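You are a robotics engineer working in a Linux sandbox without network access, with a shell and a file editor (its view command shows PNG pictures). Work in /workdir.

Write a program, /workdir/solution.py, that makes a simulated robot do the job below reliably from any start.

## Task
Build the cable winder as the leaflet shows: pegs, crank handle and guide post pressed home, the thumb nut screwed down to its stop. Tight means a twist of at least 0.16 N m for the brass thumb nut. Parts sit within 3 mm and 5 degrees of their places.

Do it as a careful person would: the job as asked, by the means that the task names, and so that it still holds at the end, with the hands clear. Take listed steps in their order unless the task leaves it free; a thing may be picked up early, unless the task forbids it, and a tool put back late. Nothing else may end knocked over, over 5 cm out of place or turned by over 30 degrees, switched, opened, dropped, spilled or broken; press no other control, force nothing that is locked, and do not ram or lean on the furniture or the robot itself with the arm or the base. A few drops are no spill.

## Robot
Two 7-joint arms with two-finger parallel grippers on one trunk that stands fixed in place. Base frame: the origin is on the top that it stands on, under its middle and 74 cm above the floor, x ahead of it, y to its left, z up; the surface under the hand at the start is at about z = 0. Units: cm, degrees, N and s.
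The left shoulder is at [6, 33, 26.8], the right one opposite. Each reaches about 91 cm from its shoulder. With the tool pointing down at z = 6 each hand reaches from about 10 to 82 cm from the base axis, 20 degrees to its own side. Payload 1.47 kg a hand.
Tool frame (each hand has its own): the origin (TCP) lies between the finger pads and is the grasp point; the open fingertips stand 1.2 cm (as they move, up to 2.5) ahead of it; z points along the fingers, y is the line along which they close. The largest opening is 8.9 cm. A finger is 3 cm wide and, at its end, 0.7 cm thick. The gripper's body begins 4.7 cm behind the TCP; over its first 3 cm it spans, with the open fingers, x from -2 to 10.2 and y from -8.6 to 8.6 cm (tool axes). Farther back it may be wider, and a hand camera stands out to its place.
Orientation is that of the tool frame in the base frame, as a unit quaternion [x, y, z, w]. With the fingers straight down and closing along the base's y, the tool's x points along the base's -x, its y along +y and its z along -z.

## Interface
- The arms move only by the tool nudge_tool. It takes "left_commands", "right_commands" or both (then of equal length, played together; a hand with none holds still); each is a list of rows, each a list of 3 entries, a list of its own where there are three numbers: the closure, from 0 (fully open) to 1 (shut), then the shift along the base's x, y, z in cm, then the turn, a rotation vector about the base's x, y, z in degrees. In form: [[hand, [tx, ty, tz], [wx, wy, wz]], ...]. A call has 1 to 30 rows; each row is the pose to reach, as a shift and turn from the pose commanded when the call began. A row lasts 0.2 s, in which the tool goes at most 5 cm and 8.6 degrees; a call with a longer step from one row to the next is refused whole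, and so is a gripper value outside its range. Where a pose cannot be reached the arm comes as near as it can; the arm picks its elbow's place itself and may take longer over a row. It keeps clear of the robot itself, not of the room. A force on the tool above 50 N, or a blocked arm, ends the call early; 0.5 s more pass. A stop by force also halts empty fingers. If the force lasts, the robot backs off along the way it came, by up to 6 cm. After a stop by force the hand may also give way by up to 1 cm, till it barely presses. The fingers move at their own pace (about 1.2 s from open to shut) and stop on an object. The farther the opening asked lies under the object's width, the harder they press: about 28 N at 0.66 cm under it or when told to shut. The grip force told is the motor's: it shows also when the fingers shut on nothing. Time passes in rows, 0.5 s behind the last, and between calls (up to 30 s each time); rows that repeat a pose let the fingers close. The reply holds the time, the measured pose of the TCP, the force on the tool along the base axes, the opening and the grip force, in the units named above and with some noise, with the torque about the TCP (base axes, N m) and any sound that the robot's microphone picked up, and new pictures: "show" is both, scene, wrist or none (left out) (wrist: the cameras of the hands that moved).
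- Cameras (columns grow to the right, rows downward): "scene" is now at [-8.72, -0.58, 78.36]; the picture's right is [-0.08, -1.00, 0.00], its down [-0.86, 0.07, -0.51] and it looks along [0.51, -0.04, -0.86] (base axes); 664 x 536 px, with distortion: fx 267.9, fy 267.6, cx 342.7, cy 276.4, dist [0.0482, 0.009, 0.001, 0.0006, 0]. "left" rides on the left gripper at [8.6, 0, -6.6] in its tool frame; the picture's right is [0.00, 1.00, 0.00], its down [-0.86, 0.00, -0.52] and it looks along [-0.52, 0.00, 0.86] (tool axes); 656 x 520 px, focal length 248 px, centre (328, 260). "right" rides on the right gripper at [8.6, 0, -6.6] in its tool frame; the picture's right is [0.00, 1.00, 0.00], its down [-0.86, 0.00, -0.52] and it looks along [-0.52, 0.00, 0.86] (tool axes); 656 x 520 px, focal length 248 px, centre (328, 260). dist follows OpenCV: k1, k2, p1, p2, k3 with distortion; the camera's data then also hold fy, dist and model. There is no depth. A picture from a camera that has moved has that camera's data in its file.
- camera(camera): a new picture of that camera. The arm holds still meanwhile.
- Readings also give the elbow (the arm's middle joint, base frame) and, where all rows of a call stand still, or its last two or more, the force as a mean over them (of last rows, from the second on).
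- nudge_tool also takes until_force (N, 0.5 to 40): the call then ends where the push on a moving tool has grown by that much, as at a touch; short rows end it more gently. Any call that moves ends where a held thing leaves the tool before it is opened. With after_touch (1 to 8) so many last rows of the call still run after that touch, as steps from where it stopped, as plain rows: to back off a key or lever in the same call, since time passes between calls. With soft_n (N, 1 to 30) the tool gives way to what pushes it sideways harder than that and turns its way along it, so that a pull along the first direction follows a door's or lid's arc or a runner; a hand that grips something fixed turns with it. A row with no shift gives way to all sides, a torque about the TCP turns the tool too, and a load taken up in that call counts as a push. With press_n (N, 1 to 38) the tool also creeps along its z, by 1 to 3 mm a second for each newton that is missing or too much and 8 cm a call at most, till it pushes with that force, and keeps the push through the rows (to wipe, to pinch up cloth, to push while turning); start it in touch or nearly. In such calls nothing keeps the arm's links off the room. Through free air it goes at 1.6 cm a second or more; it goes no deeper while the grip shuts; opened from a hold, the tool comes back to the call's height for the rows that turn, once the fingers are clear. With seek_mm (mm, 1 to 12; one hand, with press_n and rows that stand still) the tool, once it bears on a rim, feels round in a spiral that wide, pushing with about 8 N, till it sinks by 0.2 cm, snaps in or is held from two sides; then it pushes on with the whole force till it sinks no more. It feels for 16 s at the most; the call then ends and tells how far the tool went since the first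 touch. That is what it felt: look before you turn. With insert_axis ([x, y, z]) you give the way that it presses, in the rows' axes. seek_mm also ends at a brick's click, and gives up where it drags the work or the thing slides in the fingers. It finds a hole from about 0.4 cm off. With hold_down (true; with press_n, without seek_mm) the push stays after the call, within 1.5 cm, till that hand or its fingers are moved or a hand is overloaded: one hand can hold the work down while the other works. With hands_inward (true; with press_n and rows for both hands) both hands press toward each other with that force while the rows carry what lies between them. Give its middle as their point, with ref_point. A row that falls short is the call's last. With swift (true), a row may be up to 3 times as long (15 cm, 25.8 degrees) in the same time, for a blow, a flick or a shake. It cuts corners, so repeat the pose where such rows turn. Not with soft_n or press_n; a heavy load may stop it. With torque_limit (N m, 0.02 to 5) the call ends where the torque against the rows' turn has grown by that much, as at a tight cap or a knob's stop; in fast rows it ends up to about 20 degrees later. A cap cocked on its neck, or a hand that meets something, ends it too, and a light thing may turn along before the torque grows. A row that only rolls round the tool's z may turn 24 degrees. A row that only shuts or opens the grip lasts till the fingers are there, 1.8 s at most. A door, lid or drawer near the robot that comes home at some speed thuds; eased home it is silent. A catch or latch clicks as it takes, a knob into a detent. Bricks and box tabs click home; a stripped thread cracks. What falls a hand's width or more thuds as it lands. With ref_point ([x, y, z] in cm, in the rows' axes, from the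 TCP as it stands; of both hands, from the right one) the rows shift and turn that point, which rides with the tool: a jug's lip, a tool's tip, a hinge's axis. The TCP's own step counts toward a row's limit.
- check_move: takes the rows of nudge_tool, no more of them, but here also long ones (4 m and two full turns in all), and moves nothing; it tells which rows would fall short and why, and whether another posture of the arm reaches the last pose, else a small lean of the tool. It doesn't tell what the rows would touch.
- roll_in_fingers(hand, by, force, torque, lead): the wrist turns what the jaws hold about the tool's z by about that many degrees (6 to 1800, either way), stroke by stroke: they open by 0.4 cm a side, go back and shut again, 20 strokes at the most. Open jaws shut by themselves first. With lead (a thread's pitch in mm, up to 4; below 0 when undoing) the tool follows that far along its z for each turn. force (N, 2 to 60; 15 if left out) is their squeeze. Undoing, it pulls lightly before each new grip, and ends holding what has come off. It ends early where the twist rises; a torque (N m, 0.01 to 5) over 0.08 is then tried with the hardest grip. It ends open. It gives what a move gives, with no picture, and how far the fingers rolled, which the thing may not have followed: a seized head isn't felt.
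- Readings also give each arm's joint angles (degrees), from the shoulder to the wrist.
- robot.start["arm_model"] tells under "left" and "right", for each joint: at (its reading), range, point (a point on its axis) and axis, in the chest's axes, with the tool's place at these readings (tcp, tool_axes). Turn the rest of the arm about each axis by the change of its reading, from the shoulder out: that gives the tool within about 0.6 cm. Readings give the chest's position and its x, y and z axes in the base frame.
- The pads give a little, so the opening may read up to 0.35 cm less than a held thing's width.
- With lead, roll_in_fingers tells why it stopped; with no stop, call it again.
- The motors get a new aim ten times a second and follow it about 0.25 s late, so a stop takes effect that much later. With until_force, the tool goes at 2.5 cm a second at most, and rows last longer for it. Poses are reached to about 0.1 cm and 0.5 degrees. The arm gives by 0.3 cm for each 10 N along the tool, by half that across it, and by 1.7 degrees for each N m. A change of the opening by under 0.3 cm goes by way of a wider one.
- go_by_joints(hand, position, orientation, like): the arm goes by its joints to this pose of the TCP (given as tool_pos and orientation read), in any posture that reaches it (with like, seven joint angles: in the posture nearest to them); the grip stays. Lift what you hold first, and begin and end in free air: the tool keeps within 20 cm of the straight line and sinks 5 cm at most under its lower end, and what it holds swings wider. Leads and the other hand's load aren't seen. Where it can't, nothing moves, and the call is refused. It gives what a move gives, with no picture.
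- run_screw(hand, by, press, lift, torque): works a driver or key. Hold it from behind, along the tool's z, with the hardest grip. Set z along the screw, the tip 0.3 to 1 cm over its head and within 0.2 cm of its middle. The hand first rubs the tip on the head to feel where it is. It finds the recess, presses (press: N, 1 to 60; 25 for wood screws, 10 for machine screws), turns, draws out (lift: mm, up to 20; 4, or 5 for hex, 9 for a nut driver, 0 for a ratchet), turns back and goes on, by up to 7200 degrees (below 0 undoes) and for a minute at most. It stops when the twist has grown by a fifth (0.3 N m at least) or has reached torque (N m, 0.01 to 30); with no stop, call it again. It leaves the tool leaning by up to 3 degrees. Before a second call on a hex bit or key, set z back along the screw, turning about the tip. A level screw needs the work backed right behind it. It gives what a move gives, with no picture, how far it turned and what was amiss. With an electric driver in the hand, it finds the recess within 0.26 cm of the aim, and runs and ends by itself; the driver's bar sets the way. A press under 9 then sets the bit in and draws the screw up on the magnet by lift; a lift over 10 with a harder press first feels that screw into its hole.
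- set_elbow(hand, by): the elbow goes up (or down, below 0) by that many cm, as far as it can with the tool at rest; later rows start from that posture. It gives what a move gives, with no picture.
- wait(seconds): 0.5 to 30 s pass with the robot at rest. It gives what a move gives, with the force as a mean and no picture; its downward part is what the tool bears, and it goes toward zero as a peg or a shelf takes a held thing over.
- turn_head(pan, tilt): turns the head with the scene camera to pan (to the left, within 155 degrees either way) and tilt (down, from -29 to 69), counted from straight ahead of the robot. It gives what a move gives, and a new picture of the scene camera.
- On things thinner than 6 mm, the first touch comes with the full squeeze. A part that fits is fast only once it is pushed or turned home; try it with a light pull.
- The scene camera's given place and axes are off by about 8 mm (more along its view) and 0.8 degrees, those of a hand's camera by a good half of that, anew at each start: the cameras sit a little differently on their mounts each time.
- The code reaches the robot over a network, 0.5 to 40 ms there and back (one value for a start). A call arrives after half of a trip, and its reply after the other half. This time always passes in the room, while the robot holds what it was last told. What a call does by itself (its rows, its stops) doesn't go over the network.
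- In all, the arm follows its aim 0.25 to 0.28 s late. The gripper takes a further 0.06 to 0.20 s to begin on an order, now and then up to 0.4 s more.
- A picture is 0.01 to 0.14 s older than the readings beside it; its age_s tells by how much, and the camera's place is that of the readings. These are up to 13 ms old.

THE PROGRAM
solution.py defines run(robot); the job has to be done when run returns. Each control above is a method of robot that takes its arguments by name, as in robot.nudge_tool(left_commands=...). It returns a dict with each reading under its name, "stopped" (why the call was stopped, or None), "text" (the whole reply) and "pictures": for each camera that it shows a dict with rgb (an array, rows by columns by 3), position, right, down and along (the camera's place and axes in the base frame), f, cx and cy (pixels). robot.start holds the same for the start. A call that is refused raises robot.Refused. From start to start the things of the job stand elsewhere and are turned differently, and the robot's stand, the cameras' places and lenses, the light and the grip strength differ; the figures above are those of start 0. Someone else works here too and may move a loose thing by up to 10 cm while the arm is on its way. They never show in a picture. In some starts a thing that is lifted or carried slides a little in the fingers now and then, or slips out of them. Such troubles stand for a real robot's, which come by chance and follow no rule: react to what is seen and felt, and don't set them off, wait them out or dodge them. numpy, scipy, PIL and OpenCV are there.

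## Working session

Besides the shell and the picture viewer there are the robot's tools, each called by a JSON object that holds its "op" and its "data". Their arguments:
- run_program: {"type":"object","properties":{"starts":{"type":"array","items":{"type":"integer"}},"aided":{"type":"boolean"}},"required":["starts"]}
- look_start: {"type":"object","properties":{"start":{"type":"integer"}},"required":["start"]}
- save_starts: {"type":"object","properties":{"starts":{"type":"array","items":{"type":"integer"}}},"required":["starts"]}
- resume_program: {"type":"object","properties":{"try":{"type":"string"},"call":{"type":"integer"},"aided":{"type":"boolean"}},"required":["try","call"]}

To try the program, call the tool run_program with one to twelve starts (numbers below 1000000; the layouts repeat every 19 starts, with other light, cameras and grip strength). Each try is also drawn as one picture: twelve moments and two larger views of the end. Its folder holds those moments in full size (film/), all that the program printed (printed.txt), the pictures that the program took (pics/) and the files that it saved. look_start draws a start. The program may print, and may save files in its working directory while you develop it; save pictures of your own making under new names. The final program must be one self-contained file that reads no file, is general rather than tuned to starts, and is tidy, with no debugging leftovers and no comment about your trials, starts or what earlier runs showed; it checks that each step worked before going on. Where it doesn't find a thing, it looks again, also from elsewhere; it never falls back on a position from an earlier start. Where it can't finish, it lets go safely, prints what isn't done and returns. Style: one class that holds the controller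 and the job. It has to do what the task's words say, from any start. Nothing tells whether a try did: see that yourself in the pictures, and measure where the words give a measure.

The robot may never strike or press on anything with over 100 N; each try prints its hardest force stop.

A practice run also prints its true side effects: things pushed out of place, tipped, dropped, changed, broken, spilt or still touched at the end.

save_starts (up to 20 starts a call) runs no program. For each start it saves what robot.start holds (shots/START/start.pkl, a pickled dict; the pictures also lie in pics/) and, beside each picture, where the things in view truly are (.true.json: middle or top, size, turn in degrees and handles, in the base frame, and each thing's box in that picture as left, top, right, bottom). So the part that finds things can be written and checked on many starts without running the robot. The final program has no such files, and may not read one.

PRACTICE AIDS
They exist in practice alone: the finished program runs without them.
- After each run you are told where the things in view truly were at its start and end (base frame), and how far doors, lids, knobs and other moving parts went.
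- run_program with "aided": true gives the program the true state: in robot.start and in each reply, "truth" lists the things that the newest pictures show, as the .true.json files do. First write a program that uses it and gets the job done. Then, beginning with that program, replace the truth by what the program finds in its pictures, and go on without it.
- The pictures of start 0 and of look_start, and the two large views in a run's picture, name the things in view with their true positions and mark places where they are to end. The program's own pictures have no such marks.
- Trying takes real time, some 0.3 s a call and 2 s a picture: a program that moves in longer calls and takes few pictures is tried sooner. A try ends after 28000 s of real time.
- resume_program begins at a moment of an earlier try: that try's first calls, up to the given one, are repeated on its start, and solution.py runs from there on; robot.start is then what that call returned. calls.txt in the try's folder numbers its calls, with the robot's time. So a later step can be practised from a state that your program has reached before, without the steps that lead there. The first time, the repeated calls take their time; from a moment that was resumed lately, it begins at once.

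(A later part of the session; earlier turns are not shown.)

```bash
cd /workdir && cat src/p1_vision.py
```

```text
"""Build the cable winder: ring, blue disc, four pegs, yellow disc, nut, handle, post.

Lengths are in cm, angles in degrees and forces in N.  Every part is found by fitting its
outline to the hand cameras' pictures, and the same fit calibrates those cameras.
"""
from collections import namedtuple
from functools import cache
from itertools import product
from types import SimpleNamespace as Record

import cv2
import numpy as np
from scipy.ndimage import distance_transform_edt
from scipy.spatial.transform import Rotation

# ---------------------------------------------------------------------------- the parts

# Turned outlines as (radius, height), from the underside round to the top.
PROFILE = {
    "peg": [(0, 0), (.37, 0), (.37, 1.0), (.7, 1.0), (.7, 4.26), (.39, 4.26), (.39, 4.86), (.16, 5.28), (0, 5.28)],
    "handle": [(0, 0), (.34, 0), (.34, .97), (.59, .97), (.59, 2.55), (.79, 3.15), (.79, 4.96), (.43, 5.3), (0, 5.3)],
    "post": [(0, 0), (.36, 0), (.36, 1.13), (.69, 1.13), (.69, 4.2), (.89, 4.4), (.89, 4.55), (.45, 5.2), (.45, 5.5),
             (.89, 6.0), (.89, 6.91), (.71, 7.1), (0, 7.1)],
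    "ring": [(.42, 0), (1.38, 0), (1.38, 1.18), (.42, 1.18)],
    "nut": [(.43, 0), (.8, 0), (.8, .35), (1.46, .35), (1.46, 1.41), (.43, 1.41)],
    "blue": [(.43, 0), (4.59, 0), (4.59, 1.19), (1.1, 1.19), (1.1, 3.2), (.43, 3.2)],
    "yellow": [(.43, 0), (4.6, 0), (4.6, 1.01), (1.1, 1.01), (1.1, 2.45), (.43, 2.45)],
    "foot": [(0, 1.62), (.39, 1.62), (.39, 11.35), (.2, 11.6), (0, 11.6)],
}
# Plates as (lowest x, highest x, half width, height, corner radius); the foot's origin is its axle.
PLATE = {"foot": (-5.35, 10.27, 4.81, 1.62, .8), "block": (-6.8, 6.8, 5.0, 1.8, .05)}
# Holes as (x, y, height of the mouth, radius).
PEG_HOLES = [(3, 0), (0, 3), (-3, 0), (0, -3)]
HOLES = {
    "blue": [(x, y, 1.11, .42) for x, y in PEG_HOLES],
    "yellow": [(x, y, .97, .45) for x, y in PEG_HOLES] + [(2.44, -2.44, .97, .38)],
    "foot": [(8.5, 0, 1.54, .43)],
    "block": [(x, y, 1.8, .45) for x in (-4.4, 0, 4.4) for y in (-2.6, 2.6)],
}
LENGTH = {kind: profile[-1][1] for kind, profile in PROFILE.items()}
RADIUS = {kind: max(profile)[0] for kind, profile in PROFILE.items()}
FACE = {"foot": 1.62, "block": 1.8, "blue": 1.19, "yellow": 1.01}
DISCS = ("blue", "yellow")
PINS = ("post", "handle", "peg")
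SMALL = ("ring", "nut", *PINS)

# The leaflet's steps: where each part's underside ends, and the height at which it meets its axle or hole.
Seat = namedtuple("Seat", "kind x y z entry")
SEATS = [Seat("ring", 0, 0, 1.8, 11.6), Seat("blue", 0, 0, 3.0, 11.6),
         *[Seat("peg", x, y, 3.2, 4.19) for x, y in PEG_HOLES],
         Seat("yellow", 0, 0, 7.6, 11.6), Seat("nut", 0, 0, 10.2, 11.6),
         Seat("handle", 2.44, -2.44, 7.65, 8.61), Seat("post", 8.5, 0, .55, 1.62)]

UP = np.array([0., 0., 1.])
LYING = np.array([[0., 0., 1.], [0., 1., 0.], [-1., 0., 0.]])  # a pin on its side, its top toward +x
SIDE = {"right": -1, "left": 1}
SHOULDER = {"left": np.array([6, 33, 26.8]), "right": np.array([6, -33, 26.8])}
CAMERA = np.array([8.64, 0, -6.6])


# ---------------------------------------------------------------------------- geometry

def turn(vector):
    """The rotation matrix of a rotation vector in degrees."""
    return Rotation.from_rotvec(np.asarray(vector, float), degrees=True).as_matrix()


def turn_between(start, end):
    """The rotation vector, in base axes and degrees, that takes one attitude to another."""
    return Rotation.from_matrix(end @ start.T).as_rotvec(degrees=True)


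def unit(vector):
    return vector / np.maximum(np.linalg.norm(vector, axis=-1, keepdims=True), 1e-9)


def bearing(vector):
    return np.degrees(np.arctan2(vector[1], vector[0]))


def wrap(angle, period=360):
    return (angle + period / 2) % period - period / 2


def body(kind, pos, rot=None):
    return Record(kind=kind, pos=np.array(pos, float), rot=np.eye(3) if rot is None else rot)


def inside(thing, points):
    """Which points lie within a body."""
    x, y, z = np.moveaxis((points - thing.pos) @ thing.rot, -1, 0)
    within = np.zeros(x.shape, bool)
    if thing.kind in PROFILE:
        radii, heights = np.array(PROFILE[thing.kind][1:-1]).T
        limit = np.interp(z, heights + 1e-6 * np.arange(len(heights)), radii, 0, 0)
        within |= (np.hypot(x, y) < limit) & (np.hypot(x, y) >= PROFILE[thing.kind][0][0])
    if thing.kind in PLATE:
        low, high, half, top, corner = PLATE[thing.kind]
        along = np.maximum(np.abs(x - (low + high) / 2) - (high - low) / 2 + corner, 0)
        within |= (np.hypot(along, np.maximum(np.abs(y) - half + corner, 0)) < corner) & (z > 0) & (z < top)
    return within


def circle(x, y, z, radius, count):
    """Points on a level circle, their tangents and their outward directions."""
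    angle = (np.arange(count) + .5) * 2 * np.pi / count
    outward = np.stack([np.cos(angle), np.sin(angle), 0 * angle], 1)
    return np.array([x, y, z]) + radius * outward, np.cross(UP, outward), outward


def turned_edges(profile, eye):
    """The outline and the sharp rims of a turned shape, as (points, tangents, outward) triples."""
    corners = np.array(profile, float)
    steps = np.diff(corners, axis=0)
    normals = unit(np.stack([steps[:, 1], -steps[:, 0]], 1))
    reach, toward = np.hypot(eye[0], eye[1]), np.arctan2(eye[1], eye[0])
    edges = []
    for (radius, z), step, (out, up) in zip(corners, steps, normals):
        cosine = (radius - up * (eye[2] - z) / out) / max(reach, 1e-6) if out > .3 else 2
        if abs(cosine) < .97:
            count = max(1, round(np.hypot(*step) / .2))
            for angle in toward + np.arccos(cosine) * np.array([-1, 1]):
                plane = np.array([[np.cos(angle), np.sin(angle), 0], UP])
                points = ([radius, z] + np.outer((np.arange(count) + .5) / count, step)) @ plane
                edges.append((points, np.tile(unit(step) @ plane, (count, 1)), np.tile([out, up] @ plane, (count, 1))))
    for (radius, z), below, above in zip(corners[1:], normals, normals[1:]):
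        if below[0] * above[1] - below[1] * above[0] > .05:
            points, tangents, outward = circle(0, 0, z, radius, int(12 + 20 * radius))
            faces = [n[0] * outward + n[1] * UP for n in (below, above)]
            front = [np.sum(face * (eye - points), 1) > 0 for face in faces]
            keep = (front[0] | front[1]) if below @ above < .3 else (front[0] ^ front[1])
            edges.append((points[keep], tangents[keep], unit(faces[0] + faces[1])[keep]))
    bore, top = corners[-1]
    if bore > 0 and eye[2] > top:
        edges.append(circle(0, 0, top, bore, 16)[:2] + (np.tile(UP, (16, 1)),))
    return edges


def plate_edges(plate):
    low, high, half, top, corner = plate
    ends = np.array([[low, -half, top], [high, -half, top], [high, half, top], [low, half, top]])
    edges = []
    for start, end in zip(ends, np.roll(ends, -1, 0)):
        along = unit(end - start)
        points = start + np.outer(np.arange(corner + .2, np.linalg.norm(end - start) - corner, .4), along)
        edges.append((points, np.tile(along, (len(points), 1)), np.tile(unit(np.cross(along, UP) + UP), (len(points), 1))))
    return edges


def model_edges(kind, eye):
    """The edges that a part shows to an eye, all in the part's own frame."""
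    edges = turned_edges(PROFILE[kind], eye) if kind in PROFILE else []
    if kind in PLATE:
        edges += plate_edges(PLATE[kind])
    for x, y, z, radius in HOLES.get(kind, []):
        edges.append(circle(x, y, z, radius, 16)[:2] + (np.tile(5 * UP, (16, 1)),))
    return [np.concatenate(column) for column in zip(*edges)]


# ---------------------------------------------------------------------------- the gripper

def fingertip(opening):
    """How far the fingertips stand ahead of the TCP."""
    return float(np.interp(opening, [0, 1.3, 2.2, 3.6, 5, 6.2, 7.5, 8.9], [2.48, 2.56, 2.56, 2.5, 2.34, 2.12, 1.78, 1.28]))


def gripper_boxes(opening):
    """Fingers, links, housing, wrist and camera as (low corner, high corner) in the tool frame."""
    tip, half = fingertip(opening), opening / 2
    side = [((-1.5, half, tip - 2.2), (1.5, half + .75, tip)),
            ((-1.55, half, tip - 3.8), (1.55, half + 1.3, tip - 2.2)),
            ((-1.7, min(half, 2.5), -4.7), (1.7, half + 2.9, tip - 3.8)),
            ((-1.7, half + 1, -9), (1.7, 5.8 + .6 * half, -3))]
    mirrored = [((lo[0], -hi[1], lo[2]), (hi[0], -lo[1], hi[2])) for lo, hi in side]
    return np.array(side + mirrored + [((-2, -5, -9), (2, 5, -4.7)), ((-3.8, -5.5, -28), (3.6, 5.5, -6.2)),
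                                       ((-5.7, -2.5, -28), (4.5, 2.5, -7)), ((3.6, -2.2, -11), (10.3, 2.2, -6))])


def attitude(heading, tilt=0):
    """The tool pointing down with its camera toward a heading; a tilt above 0 raises the camera."""
    return turn([0, 0, heading]) @ turn([0, -tilt, 0]) @ np.diag([1., -1., -1.])


def heading_of(rot):
    return bearing(rot[:, 1]) + 90


def polar(hand, pose):
    """A pose as radius and bearing from the shoulder, height, and the camera's swing away from that bearing."""
    offset = pose[0] - SHOULDER[hand]
    return np.array([np.hypot(*offset[:2]), bearing(offset), pose[0][2], wrap(heading_of(pose[1]) - bearing(offset))])


def arc(hand, start, end):
    """Poses that lead round the shoulder to an end pose, so that the wrist never winds through its stop."""
    first, last = polar(hand, start), polar(hand, end)
    leans = [turn([0, 0, -heading_of(rot)]) @ rot for _, rot in (start, end)]
    count = int(1 + np.max(np.abs(last - first) / [60, 30, 60, 60]))
    poses = []
    for share in np.arange(1, count) / count:
        radius, angle, height, swing = first + share * (last - first)
        x, y, _ = SHOULDER[hand] + turn([0, 0, angle])[:, 0] * radius
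        rot = turn([0, 0, angle + swing]) @ turn(share * turn_between(*leans)) @ leans[0]
        poses.append((np.array([min(x, max(start[0][0], end[0][0], 36)), y, height]), rot))
    return poses + [end]


def subdivide(poses, length, angle):
    """The poses after the first, with others between them so that no step is longer than given."""
    steps = []
    for (start, start_rot), (end, end_rot) in zip(poses, poses[1:]):
        twist = turn_between(start_rot, end_rot)
        count = int(1 + max(np.linalg.norm(end - start) / length, np.linalg.norm(twist) / angle))
        steps += [(start + share * (end - start), turn(share * twist) @ start_rot)
                  for share in np.arange(1, count + 1) / count]
    return steps


# ---------------------------------------------------------------------------- pictures

def pixels(view, local):
    """The pixels of points given in a camera's own axes."""
    flat = local[..., :2] / np.maximum(local[..., 2:], .5)
    if view.dist is not None:
        square = np.sum(flat ** 2, -1, keepdims=True)
        flat = flat * (1 + view.dist[0] * square + view.dist[1] * square ** 2)
    return flat * view.focal + view.centre


def project(view, points):
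    return pixels(view, (points - view.eye) @ view.axes)


def on_level(view, spots, height):
    """Where the rays through some pixels meet a level plane."""
    matrix = np.array([[view.focal[0], 0, view.centre[0]], [0, view.focal[1], view.centre[1]], [0, 0, 1]])
    flat = cv2.undistortPoints(np.array(spots, float).reshape(-1, 1, 2), matrix, view.dist)[:, 0]
    rays = np.column_stack([flat, np.ones(len(flat))]) @ view.axes.T
    return view.eye + rays * (height - view.eye[2]) / np.minimum(rays[:, 2:], -1e-3)


def sample(image, spots):
    """An image's values at fractional pixels."""
    flat = spots.reshape(-1, 2).astype(np.float32)
    padded = np.pad(flat, ((0, -len(flat) % 1024 + 1024), (0, 0))).reshape(-1, 1024, 2)
    values = cv2.remap(image, padded, None, cv2.INTER_LINEAR, borderMode=cv2.BORDER_REPLICATE)
    return values.reshape(-1, *image.shape[2:])[:len(flat)].reshape(spots.shape[:-1] + image.shape[2:])


def hidden(points, eye, blockers):
    """Which points some bodies hide from an eye."""
    steps = np.concatenate([np.arange(.08, 2, .12), np.arange(2, 14, .3)])
    path = points[:, None] + unit(eye - points)[:, None] * steps[:, None]
    return np.any([inside(thing, path).any(1) for thing in blockers], 0)


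def in_sight(view, points, blockers=()):
    """Which points are in a picture, hidden neither by its own gripper nor by the given bodies."""
    spots = project(view, points)
    seen = ((points - view.eye) @ view.axes[:, 2] > 2) & np.all((spots > 4) & (spots < view.size - 5), 1)
    if view.hand:
        eye = (view.eye - view.tool_pos) @ view.tool_rot
        rays = (points - view.eye) @ view.tool_rot + 1e-9
        hits = (view.boxes[:, :, None] - eye) / rays
        enter, leave = hits.min(1).max(-1), hits.max(1).min(-1)
        seen &= ~np.any((enter < leave) & (enter < 1) & (leave > 0), 0)
    return seen & ~hidden(points, view.eye, blockers) if blockers else seen


def visible_edges(view, thing, others=()):
    """A body's edge points in its own frame, with their pixels and their normals in the picture."""
    points, tangents, outward = model_edges(thing.kind, (view.eye - thing.pos) @ thing.rot)
    world = thing.pos + points @ thing.rot.T
    seen = in_sight(view, world + .04 * outward @ thing.rot.T, [thing, *others])
    spots = project(view, world[seen])
    along = unit(project(view, world[seen] + .01 * tangents[seen] @ thing.rot.T) - spots)
    return points[seen], spots, along[:, ::-1] * [1, -1]


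def match_edges(view, spots, normals, reach):
    """For each model point, the offset along its normal to the likeliest edge, and its contrast."""
    offsets = np.arange(-reach - 1.5, reach + 1.51, .5)
    lines = spots[:, None] + normals[:, None] * offsets[:, None]
    colours = sum(sample(view.image, lines + side * normals[:, None, ::-1] * [1, -1]) for side in (-1, 0, 1)) / 3
    change = np.linalg.norm(colours[:, 2:] - colours[:, :-2], axis=-1)
    contrast = change / (np.linalg.norm(colours[:, 1:-1], axis=-1) + 40)
    middle, offsets = change[:, 1:-1], offsets[2:-2]
    peaks = (middle >= change[:, :-2]) & (middle >= change[:, 2:])
    merit = peaks * np.sqrt(contrast[:, 1:-1]) * np.exp(-.5 * (offsets / reach) ** 2)
    best, rows = merit.argmax(1), np.arange(len(spots))
    before, peak, after = (change[rows, best + i] for i in range(3))
    shift = np.clip(.5 * (before - after) / np.minimum(before - 2 * peak + after, -1e-6), -.5, .5)
    return offsets[best] + .5 * shift, contrast[rows, best + 1] * peaks[rows, best]


def fit(scene, spread, reaches, others=lambda x: []):
    """Fit parameters so that model edges lie on the pictures' edges.

    scene(x) lists (view, body) pairs and others(x) the bodies that may hide them; spread is how far each
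    parameter is expected to be from 0, and reaches how many pixels away an edge is sought in each round.
    The result holds x, its standard errors, and for each pair the share of edge points found.
    """
    spread = np.array(spread, float)
    x = np.zeros(len(spread))
    for reach in reaches:
        targets = []
        for view, thing in scene(x):
            points, spots, normals = visible_edges(view, thing, others(x))
            offsets, contrast = match_edges(view, spots, normals, reach)
            targets.append((points, normals, np.sum(spots * normals, 1) + offsets, contrast))

        def misses(x):
            return np.concatenate([np.sum(project(view, thing.pos + points @ thing.rot.T) * normals, 1) - aim
                                   for (view, thing), (points, normals, aim, _) in zip(scene(x), targets)])

        contrast = np.concatenate([target[3] for target in targets])
        miss = misses(x)
        slopes = np.stack([(misses(x + 1e-3 * axis) - miss) / 1e-3 for axis in np.eye(len(x))], 1)
        step = np.zeros(len(x))
        for width in np.geomspace(reach, max(.35, reach / 6), 6):
            weights = np.clip(contrast / .04, 0, 1) ** 2 / (1 + ((miss + slopes @ step) / width) ** 2) ** 2
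            normal = slopes.T @ (slopes * weights[:, None]) + np.diag(spread ** -2)
            step = -np.linalg.solve(normal, slopes.T @ (weights * miss) + x / spread ** 2)
        x = x + step
    found = (np.abs(miss + slopes @ step) < .8) * np.clip(contrast / .02 - .5, 0, 1)
    shares = np.split(found, np.cumsum([len(target[0]) for target in targets])[:-1])
    return Record(x=x, error=np.sqrt(np.diag(np.linalg.inv(normal))), counts=np.array([len(s) for s in shares]),
                  shares=np.array([s.sum() / max(len(s), 1) for s in shares]), share=found.sum() / max(len(found), 1))


def mounted(view, correction):
    """A hand camera's view with a correction (shift and turn, in the tool's axes) of its mount."""
    return Record(**{**vars(view), "eye": view.tool_pos + view.tool_rot @ (CAMERA + correction[:3]),
                     "axes": turn(view.tool_rot @ correction[3:]) @ view.given_axes})


def make_view(reply, name):
    picture = reply["pictures"][name]
    axes = np.array([picture["right"], picture["down"], picture["along"]], float).T
    view = Record(hand=None, rgb=picture["rgb"], eye=np.array(picture["position"], float), axes=axes, given_axes=axes,
                  image=cv2.GaussianBlur(picture["rgb"].astype(np.float32), (0, 0), .6),
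                  focal=np.array([picture["f"], picture.get("fy", picture["f"])], float),
                  centre=np.array([picture["cx"], picture["cy"]], float) - .5,
                  size=np.array(picture["rgb"].shape[1::-1]),
                  dist=np.array(picture["dist"], float) if "dist" in picture else None)
    if name != "scene":
        view.hand, view.boxes = name, gripper_boxes(reply[name + "_grip_width"] + .16)[:-1]
        view.tool_pos = np.array(reply[name + "_tool_pos"], float)
        view.tool_rot = Rotation.from_quat(reply[name + "_orientation"]).as_matrix()
    return view
```

```bash
cd /workdir && cat src/p2_find.py; cat src/trace.txt; cat build.py; cat sumr.sh; cat src/replay.py; cat src/rl.py; cat ed.py
```

```text
from p1_vision import *


# ---------------------------------------------------------------------------- finding things

# Colours against the table's, as the mean and spread of log brightness, log red/green and log green/blue.
TONE = {
    "table": ((0, 0, 0), (.3, .05, .06)),
    "foot": ((-.32, -.34, .03), (.45, .15, .12)),
    "block": ((-.06, .21, .32), (.4, .08, .13)),
    "blue": ((-.53, -.45, -.59), (.5, .28, .25)),
    "yellow": ((-.2, .15, 1.4), (.5, .1, .5)),
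    "ring": ((-.31, .56, .76), (.5, .16, .45)),
    "nut": ((-.5, .23, 1.0), (.6, .12, .45)),
    "peg": ((.05, 0, 0), (.4, .09, .1)),
    "handle": ((-.95, 1.15, .17), (.6, .4, .35)),
    "post": ((-1.41, 0, .05), (.5, .18, .22)),
}
CELL = .5
AREA = np.stack(np.meshgrid(np.arange(-6, 72, CELL), np.arange(-68, 58, CELL), 0., indexing="ij"), -1)[:, :, 0]


def prepared(view):
    """A view with its colours taken against the table's, and with the strength and direction of its edges."""
    table = AREA[20:104:3, 20:-20:3].reshape(-1, 3)
    table = table[in_sight(view, table)]
    white = np.median(sample(view.image, project(view, table)), 0) if len(table) else view.image.mean((0, 1))
    logs = np.log(view.image / white + .03).astype(np.float32)
    view.tone = np.dstack([logs.mean(2), logs[..., 0] - logs[..., 1], logs[..., 1] - logs[..., 2]])
    soft = cv2.GaussianBlur(np.log(view.image + 25), (0, 0), .6)
    across, down = (cv2.Sobel(soft, -1, *order, scale=1 / 8) for order in ((1, 0), (0, 1)))
    products = np.dstack([np.mean(a * b, 2) for a, b in ((across, across), (across, down), (down, down))])
    view.tensor = cv2.GaussianBlur(products, (0, 0), 1)
    view.busy = cv2.GaussianBlur(np.minimum(np.sqrt(products[..., 0] + products[..., 2]) / .02, 1) ** 2, (0, 0), 4)
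    view.table_seen = in_sight(view, AREA.reshape(-1, 3) + UP).reshape(AREA.shape[:2])
    return view


def likeness(view, kind, points):
    """How well the colours at some points suit a kind of thing, from 0 to 1."""
    mean, spread = TONE[kind]
    return np.exp(-.5 * np.sum(((sample(view.tone, project(view, points)) - mean) / spread) ** 2, -1))


def edginess(view, points, tangents):
    """How clearly edges run through some points along the given directions, from -1 to 1."""
    spots = project(view, points)
    x, y = np.moveaxis(unit(project(view, points + .01 * tangents) - spots), -1, 0)
    xx, xy, yy = np.moveaxis(sample(view.tensor, spots), -1, 0)
    along = xx * x * x + 2 * xy * x * y + yy * y * y
    return (xx + yy - 2 * along) / (xx + yy + .008 ** 2)


def from_above(views, measure):
    """A measure over the table's cells, as the mean of the views that show them, the nearer counting more."""
    weights = [view.table_seen * (30 / np.linalg.norm(AREA - view.eye, axis=-1)) ** 2 for view in views]
    return sum(weight * measure(view) for weight, view in zip(weights, views)) / (sum(weights) + .05)


def flat_scores(views, kind, height=0):
    """How well a plate or a disc suits each cell of the table, for each of its turns."""
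    likely = from_above(views, lambda view: likeness(view, kind, AREA + (height + FACE[kind]) * UP))
    patch = AREA[:57, :57] - AREA[28, 28] + .5 * UP
    scores = []
    for yaw in range(0, 360 if kind in PLATE else 1, 5):
        shape = inside(body(kind, [0, 0, 0], turn([0, 0, yaw])), patch).astype(np.float32)
        border = cv2.dilate(shape, np.ones((5, 5))) - shape
        scores.append(cv2.filter2D(likely, -1, shape / shape.sum() - border / border.sum()))
    return np.array(scores)


def rough_flat(views, kind, riders=()):
    """The rough place of a plate or a disc on the table, helped by the discs that ride on it; or None."""
    scores = flat_scores(views, kind) + sum(flat_scores(views, rider.kind, rider.z) for rider in riders)
    yaw, *cell = np.unravel_index(scores.argmax(), scores.shape)
    return body(kind, AREA[tuple(cell)], turn(5 * yaw * UP)) if scores.max() > .15 else None


def spun(thing, angle):
    """A body turned about the vertical through its middle."""
    pivot = thing.pos + thing.rot[:, 0] * (sum(PLATE[thing.kind][:2]) / 2 if thing.kind in PLATE else 0)
    return body(thing.kind, pivot + turn(angle * UP) @ (thing.pos - pivot), turn(angle * UP) @ thing.rot)


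def turned_to_holes(views, thing):
    """A plate or a disc, turned the way in which the pictures show its holes best."""
    ways = [spun(thing, angle) for angle in range(0, 360, 180 if thing.kind in PLATE else 2)]
    points, tangents, _ = map(np.concatenate, zip(*[circle(*hole, 12) for hole in HOLES[thing.kind]]))
    points = np.concatenate([way.pos + points @ way.rot.T for way in ways])
    tangents = np.concatenate([tangents @ way.rot.T for way in ways])
    scores = sum(edginess(view, points, tangents) * in_sight(view, points) / np.sum((thing.pos - view.eye) ** 2) for view in views)
    return ways[scores.reshape(len(ways), -1).sum(1).argmax()]


def shifted(thing, change):
    """A body moved by x, y and z and turned about the vertical."""
    return body(thing.kind, thing.pos + change[:3], turn(change[3] * UP) @ thing.rot)


def fit_mounts(views, things):
    """Corrections of the hand cameras' mounts, and the flat things' true places, from all views together."""
    def scene(x):
        corrected = [mounted(view, x[:6] if view.hand == "left" else x[6:12]) for view in views]
        return list(product(corrected, placed(x)))

    def placed(x):
        return [shifted(thing, np.insert(change, 2, 0)) for thing, change in zip(things, x[12:].reshape(-1, 3))]

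    result = fit(scene, 2 * [.4, .4, .6, .5, .5, .5] + len(things) * [.5, .5, 4], (8, 5, 3, 2, 1.5, 1.5))
    return {"left": result.x[:6], "right": result.x[6:12]}, placed(result.x)


def refined(views, thing, others=(), play=.3, reaches=(4, 3, 2, 1.5)):
    """A body at rest, slid and turned on its support till it suits the pictures; it carries the fit's share."""
    spin = 1e-3 if thing.kind in SMALL and thing.rot[2, 2] > .9 else 4
    result = fit(lambda x: list(product(views, [shifted(thing, x)])), [play, play, 1e-3, spin], reaches, lambda x: others)
    return Record(**vars(shifted(thing, result.x)), share=result.share, count=result.counts.sum())


def footprint(thing):
    """The table's cells under a plate or a disc."""
    return inside(thing, AREA + (thing.pos[2] + .5) * UP)


def centre(part):
    return part.pos + part.rot[:, 2] * LENGTH[part.kind] / 2


def around(things, margin):
    """The table's cells within a margin of some things."""
    cells = np.zeros(AREA.shape[:2], bool)
    for thing in things:
        cells[tuple(cell_of(surface(thing)).T)] = True
    return distance_transform_edt(~cells) * CELL <= margin


def cell_of(points):
    return np.clip(np.round((points - AREA[0, 0])[..., :2] / CELL).astype(int), 0, np.array(AREA.shape[:2]) - 1)


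def surface(thing):
    """Points that cover a body closely."""
    points = []
    if thing.kind in PROFILE:
        corners = np.array(PROFILE[thing.kind], float)
        for start, end in zip(corners, corners[1:]):
            for radius, z in np.linspace(start, end, int(2 + np.linalg.norm(end - start) / .5)):
                points.append(circle(0, 0, z, radius, int(6 + 12 * radius))[0])
    if thing.kind in PLATE:
        low, high, half, top, _ = PLATE[thing.kind]
        points.append(list(product(np.linspace(low, high, 33), np.linspace(-half, half, 22), [top])))
    return thing.pos + np.concatenate(points) @ thing.rot.T


def clutter_heights(views, known):
    """A guess at the height of all that is neither table nor a known thing: the wider, the taller."""
    coloured = (from_above(views, lambda view: likeness(view, "table", AREA) ** .5) < .2) & ~around(known, .8)
    plain = from_above(views, lambda view: (likeness(view, "table", AREA) > .05) * (sample(view.busy, project(view, AREA)) < .4))
    wide = cv2.GaussianBlur(np.maximum(plain, around(known, 2)), (0, 0), 2 / CELL) < .45
    backdrop = cv2.morphologyEx(np.uint8(wide & (AREA[..., 0] > 40)), cv2.MORPH_OPEN, np.ones((5, 31)))
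    wide |= np.maximum.accumulate(backdrop) > 0
    return np.maximum(3 * coloured, wide * (1 + 1.4 * CELL * distance_transform_edt(wide)))


def colour_match(view, kind, middles):
    """How well the colours round some points suit a small part."""
    reach = .6 * RADIUS[kind] if kind not in PINS else .3
    return likeness(view, kind, middles + circle(0, 0, 0, reach, 4)[0][:, None]).mean(0)


@cache
def outlines(kind):
    """A sample of a small part's edge points and tangents, for each 10 degrees between its axis and the eye."""
    samples = []
    for angle in range(5, 180, 10):
        eye = 30 * turn([0, angle, 0])[:, 2] + UP * LENGTH[kind] / 2
        points, tangents, outward = model_edges(kind, eye)
        seen = np.flatnonzero(~hidden(points + .04 * outward, eye, [body(kind, [0, 0, 0])]))
        chosen = seen[np.linspace(0, len(seen) - 1, 32).astype(int)]
        samples.append((points[chosen] - UP * LENGTH[kind] / 2, tangents[chosen]))
    return np.array(samples)


def outline_scores(views, kind, middles, axis):
    """How well a small part's outline and colour suit the pictures, at many places."""
    total, weights = np.zeros(len(middles)), np.full(len(middles), .7)
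    for view in views:
        seen = in_sight(view, middles)
        rays = view.eye - middles[seen]
        side = unit(np.cross(axis, rays))
        frames = np.stack([np.cross(side, axis), side, 0 * side + axis], 1)
        outline = outlines(kind)[(np.degrees(np.arccos(unit(rays) @ axis)) // 10).astype(int)]
        edges = edginess(view, middles[seen, None] + outline[:, 0] @ frames, outline[:, 1] @ frames).mean(1)
        weight = (30 / np.linalg.norm(rays, axis=1)) ** 2
        total[seen] += weight * np.maximum(edges, 0) * np.sqrt(colour_match(view, kind, middles[seen]))
        weights[seen] += weight
    return total / weights


def candidates(views, kind, cells, level, lying):
    """Likely places of a small part that stands or lies at a level over some cells, the best first."""
    height = level + (RADIUS[kind] if lying else LENGTH[kind] / 2)
    middles = AREA + height * UP
    promise = cells * from_above(views, lambda view: likeness(view, kind, middles) * sample(view.busy, project(view, middles)))
    cells = promise > np.sort(promise, None)[-300 if kind != "peg" else -1500 if lying else -15000]
    cells = cv2.resize(cv2.dilate(np.uint8(cells), None), None, fx=2, fy=2, interpolation=cv2.INTER_NEAREST) > 0
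    middles = middles[0, 0] + (np.argwhere(cells) - .5) @ np.eye(2, 3) * CELL / 2
    rots = [turn(yaw * UP) @ LYING for yaw in range(0, 360, 15)] if lying else [np.eye(3)]
    scores = np.array([outline_scores(views, kind, middles, rot[:, 2]) for rot in rots])
    best = np.zeros(cells.shape)
    best[cells] = scores.max(0)
    peaks = ((best == cv2.dilate(best, np.ones((5, 5)))) * (best - cv2.GaussianBlur(best, (0, 0), 4)))[cells]
    for index in np.argsort(-peaks)[:14 if kind == "peg" else 4]:
        if peaks[index] > .03:
            rot = rots[scores[:, index].argmax()]
            for rot in (rot, turn(180 * UP) @ rot)[:1 + lying]:
                yield body(kind, middles[index] - rot[:, 2] * LENGTH[kind] / 2, rot)


def is_there(views, part, others):
    """Whether a fitted small part has enough of its edges, the right colour, and room among the other things."""
    middle = centre(part)[None]
    colours = [colour_match(view, part.kind, middle)[0] for view in views if in_sight(view, middle)[0]]
    clash = any(inside(other, middle)[0] or (other.kind != "block" and inside(other, surface(part)).mean() > .2)
                or (other.kind in SMALL and np.linalg.norm(centre(other) - middle) < 1.2) for other in others)
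    return part.share > .6 and part.count > 60 and max(colours, default=0) > .35 and not clash


def find_small(views, wanted, known):
    """The wanted small parts, standing or lying on the table or on a flat thing, or standing in the block's holes."""
    flats = [thing for thing in known if thing.kind in FACE]
    tops = [(footprint(flat), flat.pos[2] + FACE[flat.kind]) for flat in flats]
    holes = [(footprint(flat), .85) for flat in flats if flat.kind == "block"]
    table = [((clutter_heights(views, known) < 7) & ~np.any([cells for cells, _ in tops], 0), 0)]
    found, missing = [], list(wanted)
    for supports, lying in ((table + holes, False), (table, True), (tops, False), (tops, True)):
        for (cells, level), kind in product(supports, PINS if lying else SMALL):
            if kind in missing:
                fitted = [refined(views, guess, known + found) for guess in candidates(views, kind, cells, level, lying)]
                for part in sorted(fitted, key=lambda part: -part.share):
                    if kind in missing and is_there(views, part, known + found):
                        found.append(part)
                        missing.remove(kind)
    return found


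def find_flat(views, kind, known):
    """The block or a loose disc, in a list that is empty if it isn't seen."""
    rough = rough_flat(views, kind)
    if rough is None:
        return []
    flat = refined(views, turned_to_holes(views, refined(views, rough, known, .5, (6, 4, 2))), known)
    return [flat] if flat.share > .5 else []
# ---- development tracing
import pickle as _pk, time as _tm, traceback as _tb
np.set_printoptions(precision=2, suppress=True, linewidth=200)
class _Rec:
    def __init__(s, robot, save=True):
        s._r=robot; s.start=robot.start; s.Refused=robot.Refused; s.n=0
        s._f=open('log.pkl','wb') if save else None; s._dump('start',{},robot.start)
    def _dump(s,name,k,r):
        if s._f:
            r=dict(r)
            if r.get('pictures'): r['pictures']={h:{**p,'rgb':cv2.imencode('.png',p['rgb'])[1]} for h,p in r['pictures'].items()}
            _pk.dump((name,k,r),s._f); s._f.flush()
    def __getattr__(s,name):
        f=getattr(s._r,name)
        def g(**k):
            s.n+=1
            try: r=f(**k)
            except s.Refused as e:
                s._dump('refused',k,{'text':str(e)}); print(s.n,'REFUSED',name,e); raise
            s._dump(name,k,r)
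            if name=='check_move':
                if 'every row' not in r['text']: print('  ',s.n,'check',list(k)[0][:5],r['text'][:110].replace('\n',' '))
                return r
            if name=='camera': return r
            h=k.get('hand') or ('left' if 'left_commands' in k else 'right')
            o={a:b for a,b in k.items() if 'commands' not in a and a not in('hand','insert_axis')}
            print('  ',s.n,'t%.0f'%r['clock'],name[:5],h[0],len(k.get(h+'_commands',[])),r[h+'_tool_pos'],'F',r[h+'_wrist_force'],'w',r[h+'_grip_width'],r[h+'_grip_force'],'e%.0f'%r[h+'_elbow'][2],*[f'{a}={b}' for a,b in o.items()],(r['stopped'] or '')[:70],r.get('heard') or '')
            return r
        return g
_fits=[]
_fit=fit
def fit(*a,**k):
    r=_fit(*a,**k); _fits.append(r); del _fits[:-40]; return r
def _tip(h): return h.rot[:,2]
def _trace(name,before=None,after=None):
    f=getattr(CableWinder,name)
    def g(s,*a,**k):
        if before: print(name.upper(),before(s,*a))
        del _fits[:]
        try: r=f(s,*a,**k)
        except RuntimeError:
            if after: print('  *',name,'failed',['%.2f/%d'%(x.share,x.counts.sum()) for x in _fits[-14:]])
            raise
        if after: print('  *',name,after(s,r,*a),['%.2f/%d'%(x.share,x.counts.sum()) for x in _fits[-1:]])
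        return r
    setattr(CableWinder,name,g)
def _way(s,w): return '%s %s at %s tilt %.0f swing %.0f cost %.1f'%(w.hand,w.hold.kind,w.place.pos,np.degrees(np.arcsin(w.pose[1][2,0])),polar(w.hand,w.pose)[3],w.cost)
_trace('pick',_way); _trace('mount',_way)
for _n in ('survey','hand_over','set_down','recover','tighten','finish'):
    if hasattr(CableWinder,_n): _trace(_n,lambda s,*a:'')
_NAMES={'ring':'ring','blue':'blue disc','yellow':'yellow disc','peg':'winding peg','nut':'thumb nut','handle':'crank handle','post':'guide post'}
def _true(s):
    part=s.in_hand()[0]; c=centre(part); T=[t for t in s.reply.get('truth') or [] if _NAMES[part.kind] in t['name']]
    if not T: return ''
    t=min(T,key=lambda t:np.linalg.norm(t['centre']-c)); pos,rot=s.pose(s.hand)
    return 'TRUE %s tilt %s/%.0f err %s'%((t['centre']-pos)@rot,t['tilt'],np.degrees(np.arccos(part.rot[2,2])),(c-t['centre'])@rot)
_trace('track_hold',after=lambda s,r,*a:'%s %s %s first %.2f best %.2f %s'%(s.hold.kind,s.hold.pos,s.hold.rot[:,2],_fits[0].share,max(f.share for f in _fits),_true(s)))
_trace('track_part',after=lambda s,r,v,p:p.pos)
_trace('track_winder',after=lambda s,r,*a:'%s %.1f spool %s %.1f'%(s.foot.pos[:2],bearing(s.foot.rot[:,0]),s.spool.pos[:2]-s.foot.pos[:2],bearing(s.spool.rot[:,0])))
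_trace('is_seated',after=lambda s,r,v,seat:(seat.kind,bool(r),_fits[-1].x if _fits else None))
_trace('complete',after=lambda s,r,*a:'%s %.1f spool %.1f'%(s.foot.pos[:2],bearing(s.foot.rot[:,0]),bearing(s.spool.rot[:,0])))
_trace('take_stock',after=lambda s,r,*a:'missing %s; '%s.missing()+' '.join('%s%s'%(t.kind,t.pos) for t in s.loose))
_run=run
def run(robot):
    t0=_tm.process_time(); rec=_Rec(robot)
    try: _run(rec)
    except Exception: print('CRASH',_tb.format_exc())
    print('cpu %.0f'%(_tm.process_time()-t0)); print(' '*1700)
import sys,re
text='\n'.join(re.sub(r'^from p\d\w* import \*\n\n','',open(f'/workdir/src/{n}.py').read(),flags=re.M) for n in ('p1_vision','p2_find','p3_plan','p4_job'))
if sys.argv[1:]!=['final']:
    text+='\n\n'+open('/workdir/src/trace.txt').read()
    for extra in sys.argv[1:]: text+='\n'+open(extra).read()
open('/workdir/solution.py','w').write(text)
compile(text,'solution.py','exec')
print(len(text.split('\n')),'lines')
#!/bin/bash
# short account of tries: sumr.sh RUN
for d in $(ls -d /workdir/runs/$1_start* | sort -t t -k3 -n); do echo "== $(basename $d) $(tail -1 $d/calls.txt)"; grep "^Trouble\|^Not done\|^The cable\|CRASH\|Error\|^SET_DOWN\|REFUSED\|^cpu" $d/printed.txt | cut -c1-200 | uniq -c; echo "   seeks $(grep -c seek_mm $d/printed.txt), aligns $(grep -c '\* track_winder' $d/printed.txt)"; done
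import sys; sys.path.insert(0,'/workdir/src')
import pickle,glob,cv2,numpy as np
def load(run,start='*'):
    f=open(sorted(glob.glob(f'/workdir/runs/{int(run):03d}_start{start}/log.pkl'))[0],'rb'); L=[]
    while True:
        try: L.append(pickle.load(f))
        except Exception: break
    return L
def decoded(r):
    r=dict(r)
    if r.get('pictures'): r['pictures']={h:{**p,'rgb':cv2.imdecode(p['rgb'],1)} for h,p in r['pictures'].items()}
    return r
class End(BaseException): pass
class Replay:
    class Refused(Exception): pass
    def __init__(s,L,stop=None): s.L=L; s.n=0; s.start=decoded(L[0][2]); s.stop=stop or len(L)-1
    def __getattr__(s,name):
        def g(**k):
            if s.n>=s.stop: raise End()
            s.n+=1; n,k0,r=s.L[s.n]
            if n=='refused': raise s.Refused(r['text'])
            if n!=name or set(k)!=set(k0): print('MISMATCH',s.n,name,list(k),n,list(k0)); raise End()
            return decoded(r)
        return g
def module(run,start='*'):
    import types
    m=types.ModuleType('m'); path=sorted(glob.glob(f'/workdir/runs/{int(run):03d}_start{start}/solution.py'))[0]
    exec(compile(open(path).read().split('# ---- development tracing')[0],path,'exec'),m.__dict__); return m
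def state(run,start,call):
    """the job object of a try as it stood when call+1 was about to be made"""
    m=module(run,start); L=load(run,start); j=m.CableWinder(Replay(L,call))
    try: j.build()
    except End: pass
    return m,j,L
import pickle, numpy as np, glob
from scipy.spatial.transform import Rotation as Rot
def load(run,start='*'):
    f=open(glob.glob(f'/workdir/runs/{int(run):03d}_start{start}/log.pkl')[0],'rb'); L=[]
    while True:
        try: L.append(pickle.load(f))
        except Exception: break
    return L
import cv2
def sheet(ims,path,cols=3,scale=1):
    ims=[cv2.resize(im,None,fx=scale,fy=scale,interpolation=cv2.INTER_CUBIC if scale>1 else cv2.INTER_AREA) if scale!=1 else im for im in ims]
    h=max(i.shape[0] for i in ims); w=max(i.shape[1] for i in ims)
    W=np.zeros((h*((len(ims)+cols-1)//cols),w*cols,3),np.uint8)
    for i,im in enumerate(ims): W[h*(i//cols):h*(i//cols)+im.shape[0],w*(i%cols):w*(i%cols)+im.shape[1]]=im
    cv2.imwrite(path,W[:,:,::-1])
def pic(L,i,h=None):
    P=L[i][2]['pictures']; return P[h] if h else list(P.values())[0]
def overlay(V,view,things,half=None,at=None,zoom=4,others=()):
    im=(255*(view.rgb/255.)**0.75).astype(np.uint8)
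    if at is None:
        t=things[0]; h=max(z for r,z in V.PROFILE.get(t.kind,[(0,1)]))
        at=V.project(view,(t.pos+t.rot[:,2]*h/2)[None])[0]
    if half is None:
        s=V.visible_edges(view,things[0])[1]
        if len(s): at=(s.min(0)+s.max(0))/2; half=int(np.max(s.max(0)-s.min(0))/2+12)
        else: half=50
    N=480; z=N/(2*half)
    M=np.array([[z,0,N/2-z*at[0]],[0,z,N/2-z*at[1]]])
    out=cv2.warpAffine(im,M,(N,N),flags=cv2.INTER_CUBIC)
    for t in things:
        for s in V.visible_edges(view,t,others)[1]:
            q=M@[s[0],s[1],1]; cv2.circle(out,(int(q[0]*16),int(q[1]*16)),20,(255,0,255) if t.kind not in('handle',) else (0,255,0),-1,cv2.LINE_AA,4)
    return out
def sub(path,old,new):
    s=open(path).read(); assert s.count(old)==1,(path,old[:60],s.count(old)); open(path,'w').write(s.replace(old,new))
def between(path,a,b,new):
    s=open(path).read(); assert s.count(a)==1,(a,s.count(a)); i=s.index(a); j=s.index(b,i); open(path,'w').write(s[:i]+new+s[j:])
P1,P2,P3,P4=['/workdir/src/%s.py'%n for n in ('p1_vision','p2_find','p3_plan','p4_job')]
```

```bash
cd /workdir && ./sumr.sh 019 && ls runs/019_start17 && grep -v "^   [0-9]* check" runs/019_start17/printed.txt | grep -n "Trouble\|^PICK\|^MOUNT\|^SET_DOWN\|mounted\|^SURVEY" | head -70
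```

```text
== 019_start0 407 868.6 s nudge_tool
      1 Trouble: the left hand was stopped in row 10 (left hand): the held thing left the tool; the commanded pose is now the measured one.
      1 Trouble: the blue isn't in the fingers.
      1 Trouble: the right hand was stopped in row 9 (right hand): the held thing left the tool; the commanded pose is now the measured one.
      1 Trouble: the peg isn't in the fingers.
      1 The cable winder is built.
      1 cpu 79
   seeks 1, aligns 20
== 019_start1 388 791.1 s nudge_tool
      1 Trouble: the left hand was stopped in row 10 (left hand): the held thing left the tool; the commanded pose is now the measured one.
      1 Trouble: the yellow isn't in the fingers.
      1 The cable winder is built.
      1 cpu 67
   seeks 1, aligns 20
== 019_start4 320 682.8 s nudge_tool
      1 The cable winder is built.
      1 cpu 55
   seeks 1, aligns 20
== 019_start5 524 1059.3 s nudge_tool
      3 SET_DOWN 
      1 Trouble: the right hand was stopped in row 9 (right hand): the held thing left the tool; the commanded pose is now the measured one.
      1 Trouble: the post isn't in the fingers.
      1 Trouble: the left hand was stopped in row 10 (left hand): the held thing left the tool; the commanded pose is now the measured one.
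      1 Trouble: the post isn't in the fingers.
      1 SET_DOWN 
      1 Not done: post
      1 cpu 87
   seeks 7, aligns 20
== 019_start6 362 787.4 s nudge_tool
      1 Trouble: the left hand was stopped in row 10 (left hand): the held thing left the tool; the commanded pose is now the measured one.
      1 Trouble: the peg isn't in the fingers.
      1 The cable winder is built.
      1 cpu 71
   seeks 1, aligns 20
== 019_start7 321 685.8 s nudge_tool
      1 The cable winder is built.
      1 cpu 53
   seeks 1, aligns 20
== 019_start8 322 707.6 s nudge_tool
      1 The cable winder is built.
      1 cpu 62
   seeks 2, aligns 20
== 019_start9 358 763.1 s nudge_tool
      1 The cable winder is built.
      1 cpu 56
   seeks 4, aligns 20
== 019_start10 383 775.6 s nudge_tool
      1 Trouble: the handle isn't seen at its seat.
      1 The cable winder is built.
      1 cpu 62
   seeks 2, aligns 20
== 019_start11 445 891.7 s nudge_tool
      1 Trouble: the left hand was stopped in row 7 (left hand): the held thing left the tool; the commanded pose is now the measured one.
      1 Trouble: the blue isn't in the fingers.
      1 Trouble: the left hand was stopped in row 10 (left hand): the held thing left the tool; the commanded pose is now the measured one.
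      1 Trouble: the peg isn't in the fingers.
      1 The cable winder is built.
      1 cpu 83
   seeks 1, aligns 20
== 019_start12 351 753.2 s nudge_tool
      1 Trouble: the post isn't seen at its seat.
      1 The cable winder is built.
      1 cpu 55
   seeks 1, aligns 20
== 019_start17 2659 1041.1 s nudge_tool
      1 Trouble: the peg isn't seen at its seat.
      1 SET_DOWN 
      1 Trouble: the peg doesn't go in.
      1 SET_DOWN 
      1 Trouble: there is no free spot for the post.
      7 Trouble: the left hand fell short.
      1 SET_DOWN 
      1 Trouble: there is no free spot for the post.
      1 Trouble: the left hand fell short.
      1 Not done: post
      1 cpu 124
   seeks 2, aligns 25
calls.txt
film
film.png
log.pkl
pics
printed.txt
solution.py
6:SURVEY 
32:PICK left ring at [31.4  14.52 -0.  ] tilt -18 swing -68 cost 0.0
47:MOUNT left ring at [32.47 -0.02  4.9 ] tilt -18 swing -63 cost 0.0
68:The ring is mounted.
70:PICK left blue at [12.39 17.09 -0.  ] tilt -18 swing -37 cost 0.0
84:MOUNT left blue at [32.5   0.04  3.  ] tilt -18 swing -19 cost 0.4
105:The blue is mounted.
107:PICK left peg at [ 39.87 -11.98   0.  ] tilt 0 swing -112 cost 0.0
121:MOUNT left peg at [29.63 -0.98  3.2 ] tilt 0 swing -105 cost 0.7
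141:The peg is mounted.
145:PICK right peg at [ 49.75 -23.83   0.  ] tilt 0 swing -117 cost 0.0
159:MOUNT right peg at [33.64 -2.77  3.2 ] tilt -0 swing -114 cost 0.9
180:Trouble: the peg isn't seen at its seat.
184:SURVEY 
210:PICK right peg at [ 26.59 -30.06   0.  ] tilt -18 swing -23 cost 0.0
224:MOUNT right peg at [35.09  1.39  3.2 ] tilt -18 swing -22 cost 1.8
244:The peg is mounted.
246:PICK right peg at [ 33.14 -12.51   0.7 ] tilt 0 swing -130 cost 0.5
261:SET_DOWN 
270:PICK right peg at [31.9 10.   0.7] tilt 55 swing -64 cost 0.0
274:PICK right peg at [26.63  9.96  0.7 ] tilt 18 swing -62 cost 0.5
278:PICK right peg at [31.94  9.88  0.7 ] tilt 55 swing -64 cost 0.0
282:PICK right peg at [26.6   9.99  0.7 ] tilt 18 swing -62 cost 0.4
289:PICK right peg at [31.93 10.11  0.7 ] tilt 55 swing -63 cost 0.0
303:MOUNT right peg at [30.97  2.66  3.2 ] tilt -35 swing 62 cost 1.3
381:Trouble: the peg doesn't go in.
384:SURVEY 
406:MOUNT right peg at [30.96  2.54  3.2 ] tilt -28 swing 63 cost 0.4
427:The peg is mounted.
431:PICK left yellow at [35.82 23.91  0.  ] tilt -18 swing -23 cost 0.0
445:MOUNT left yellow at [32.46 -0.09  7.6 ] tilt -18 swing -54 cost 0.3
466:The yellow is mounted.
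468:PICK left nut at [44.42 -3.84 -0.  ] tilt 0 swing 74 cost 0.0
483:MOUNT left nut at [32.52  0.04 11.  ] tilt -0 swing 80 cost 0.0
505:The nut is mounted.
507:PICK left handle at [ 16.42 -18.13   0.  ] tilt 0 swing -12 cost 0.0
521:MOUNT left handle at [29.19  1.    7.65] tilt 0 swing 37 cost 0.7
542:The handle is mounted.
544:PICK left post at [ 15.36 -21.82   0.  ] tilt 0 swing 50 cost 0.0
558:SET_DOWN 
559:Trouble: there is no free spot for the post.
562:SURVEY 
564:Trouble: the left hand fell short.
567:SURVEY 
569:Trouble: the left hand fell short.
572:SURVEY 
574:Trouble: the left hand fell short.
577:SURVEY 
579:Trouble: the left hand fell short.
582:SURVEY 
584:Trouble: the left hand fell short.
587:SURVEY 
589:Trouble: the left hand fell short.
592:SURVEY 
594:Trouble: the left hand fell short.
598:SET_DOWN 
599:Trouble: there is no free spot for the post.
601:Trouble: the left hand fell short.
```

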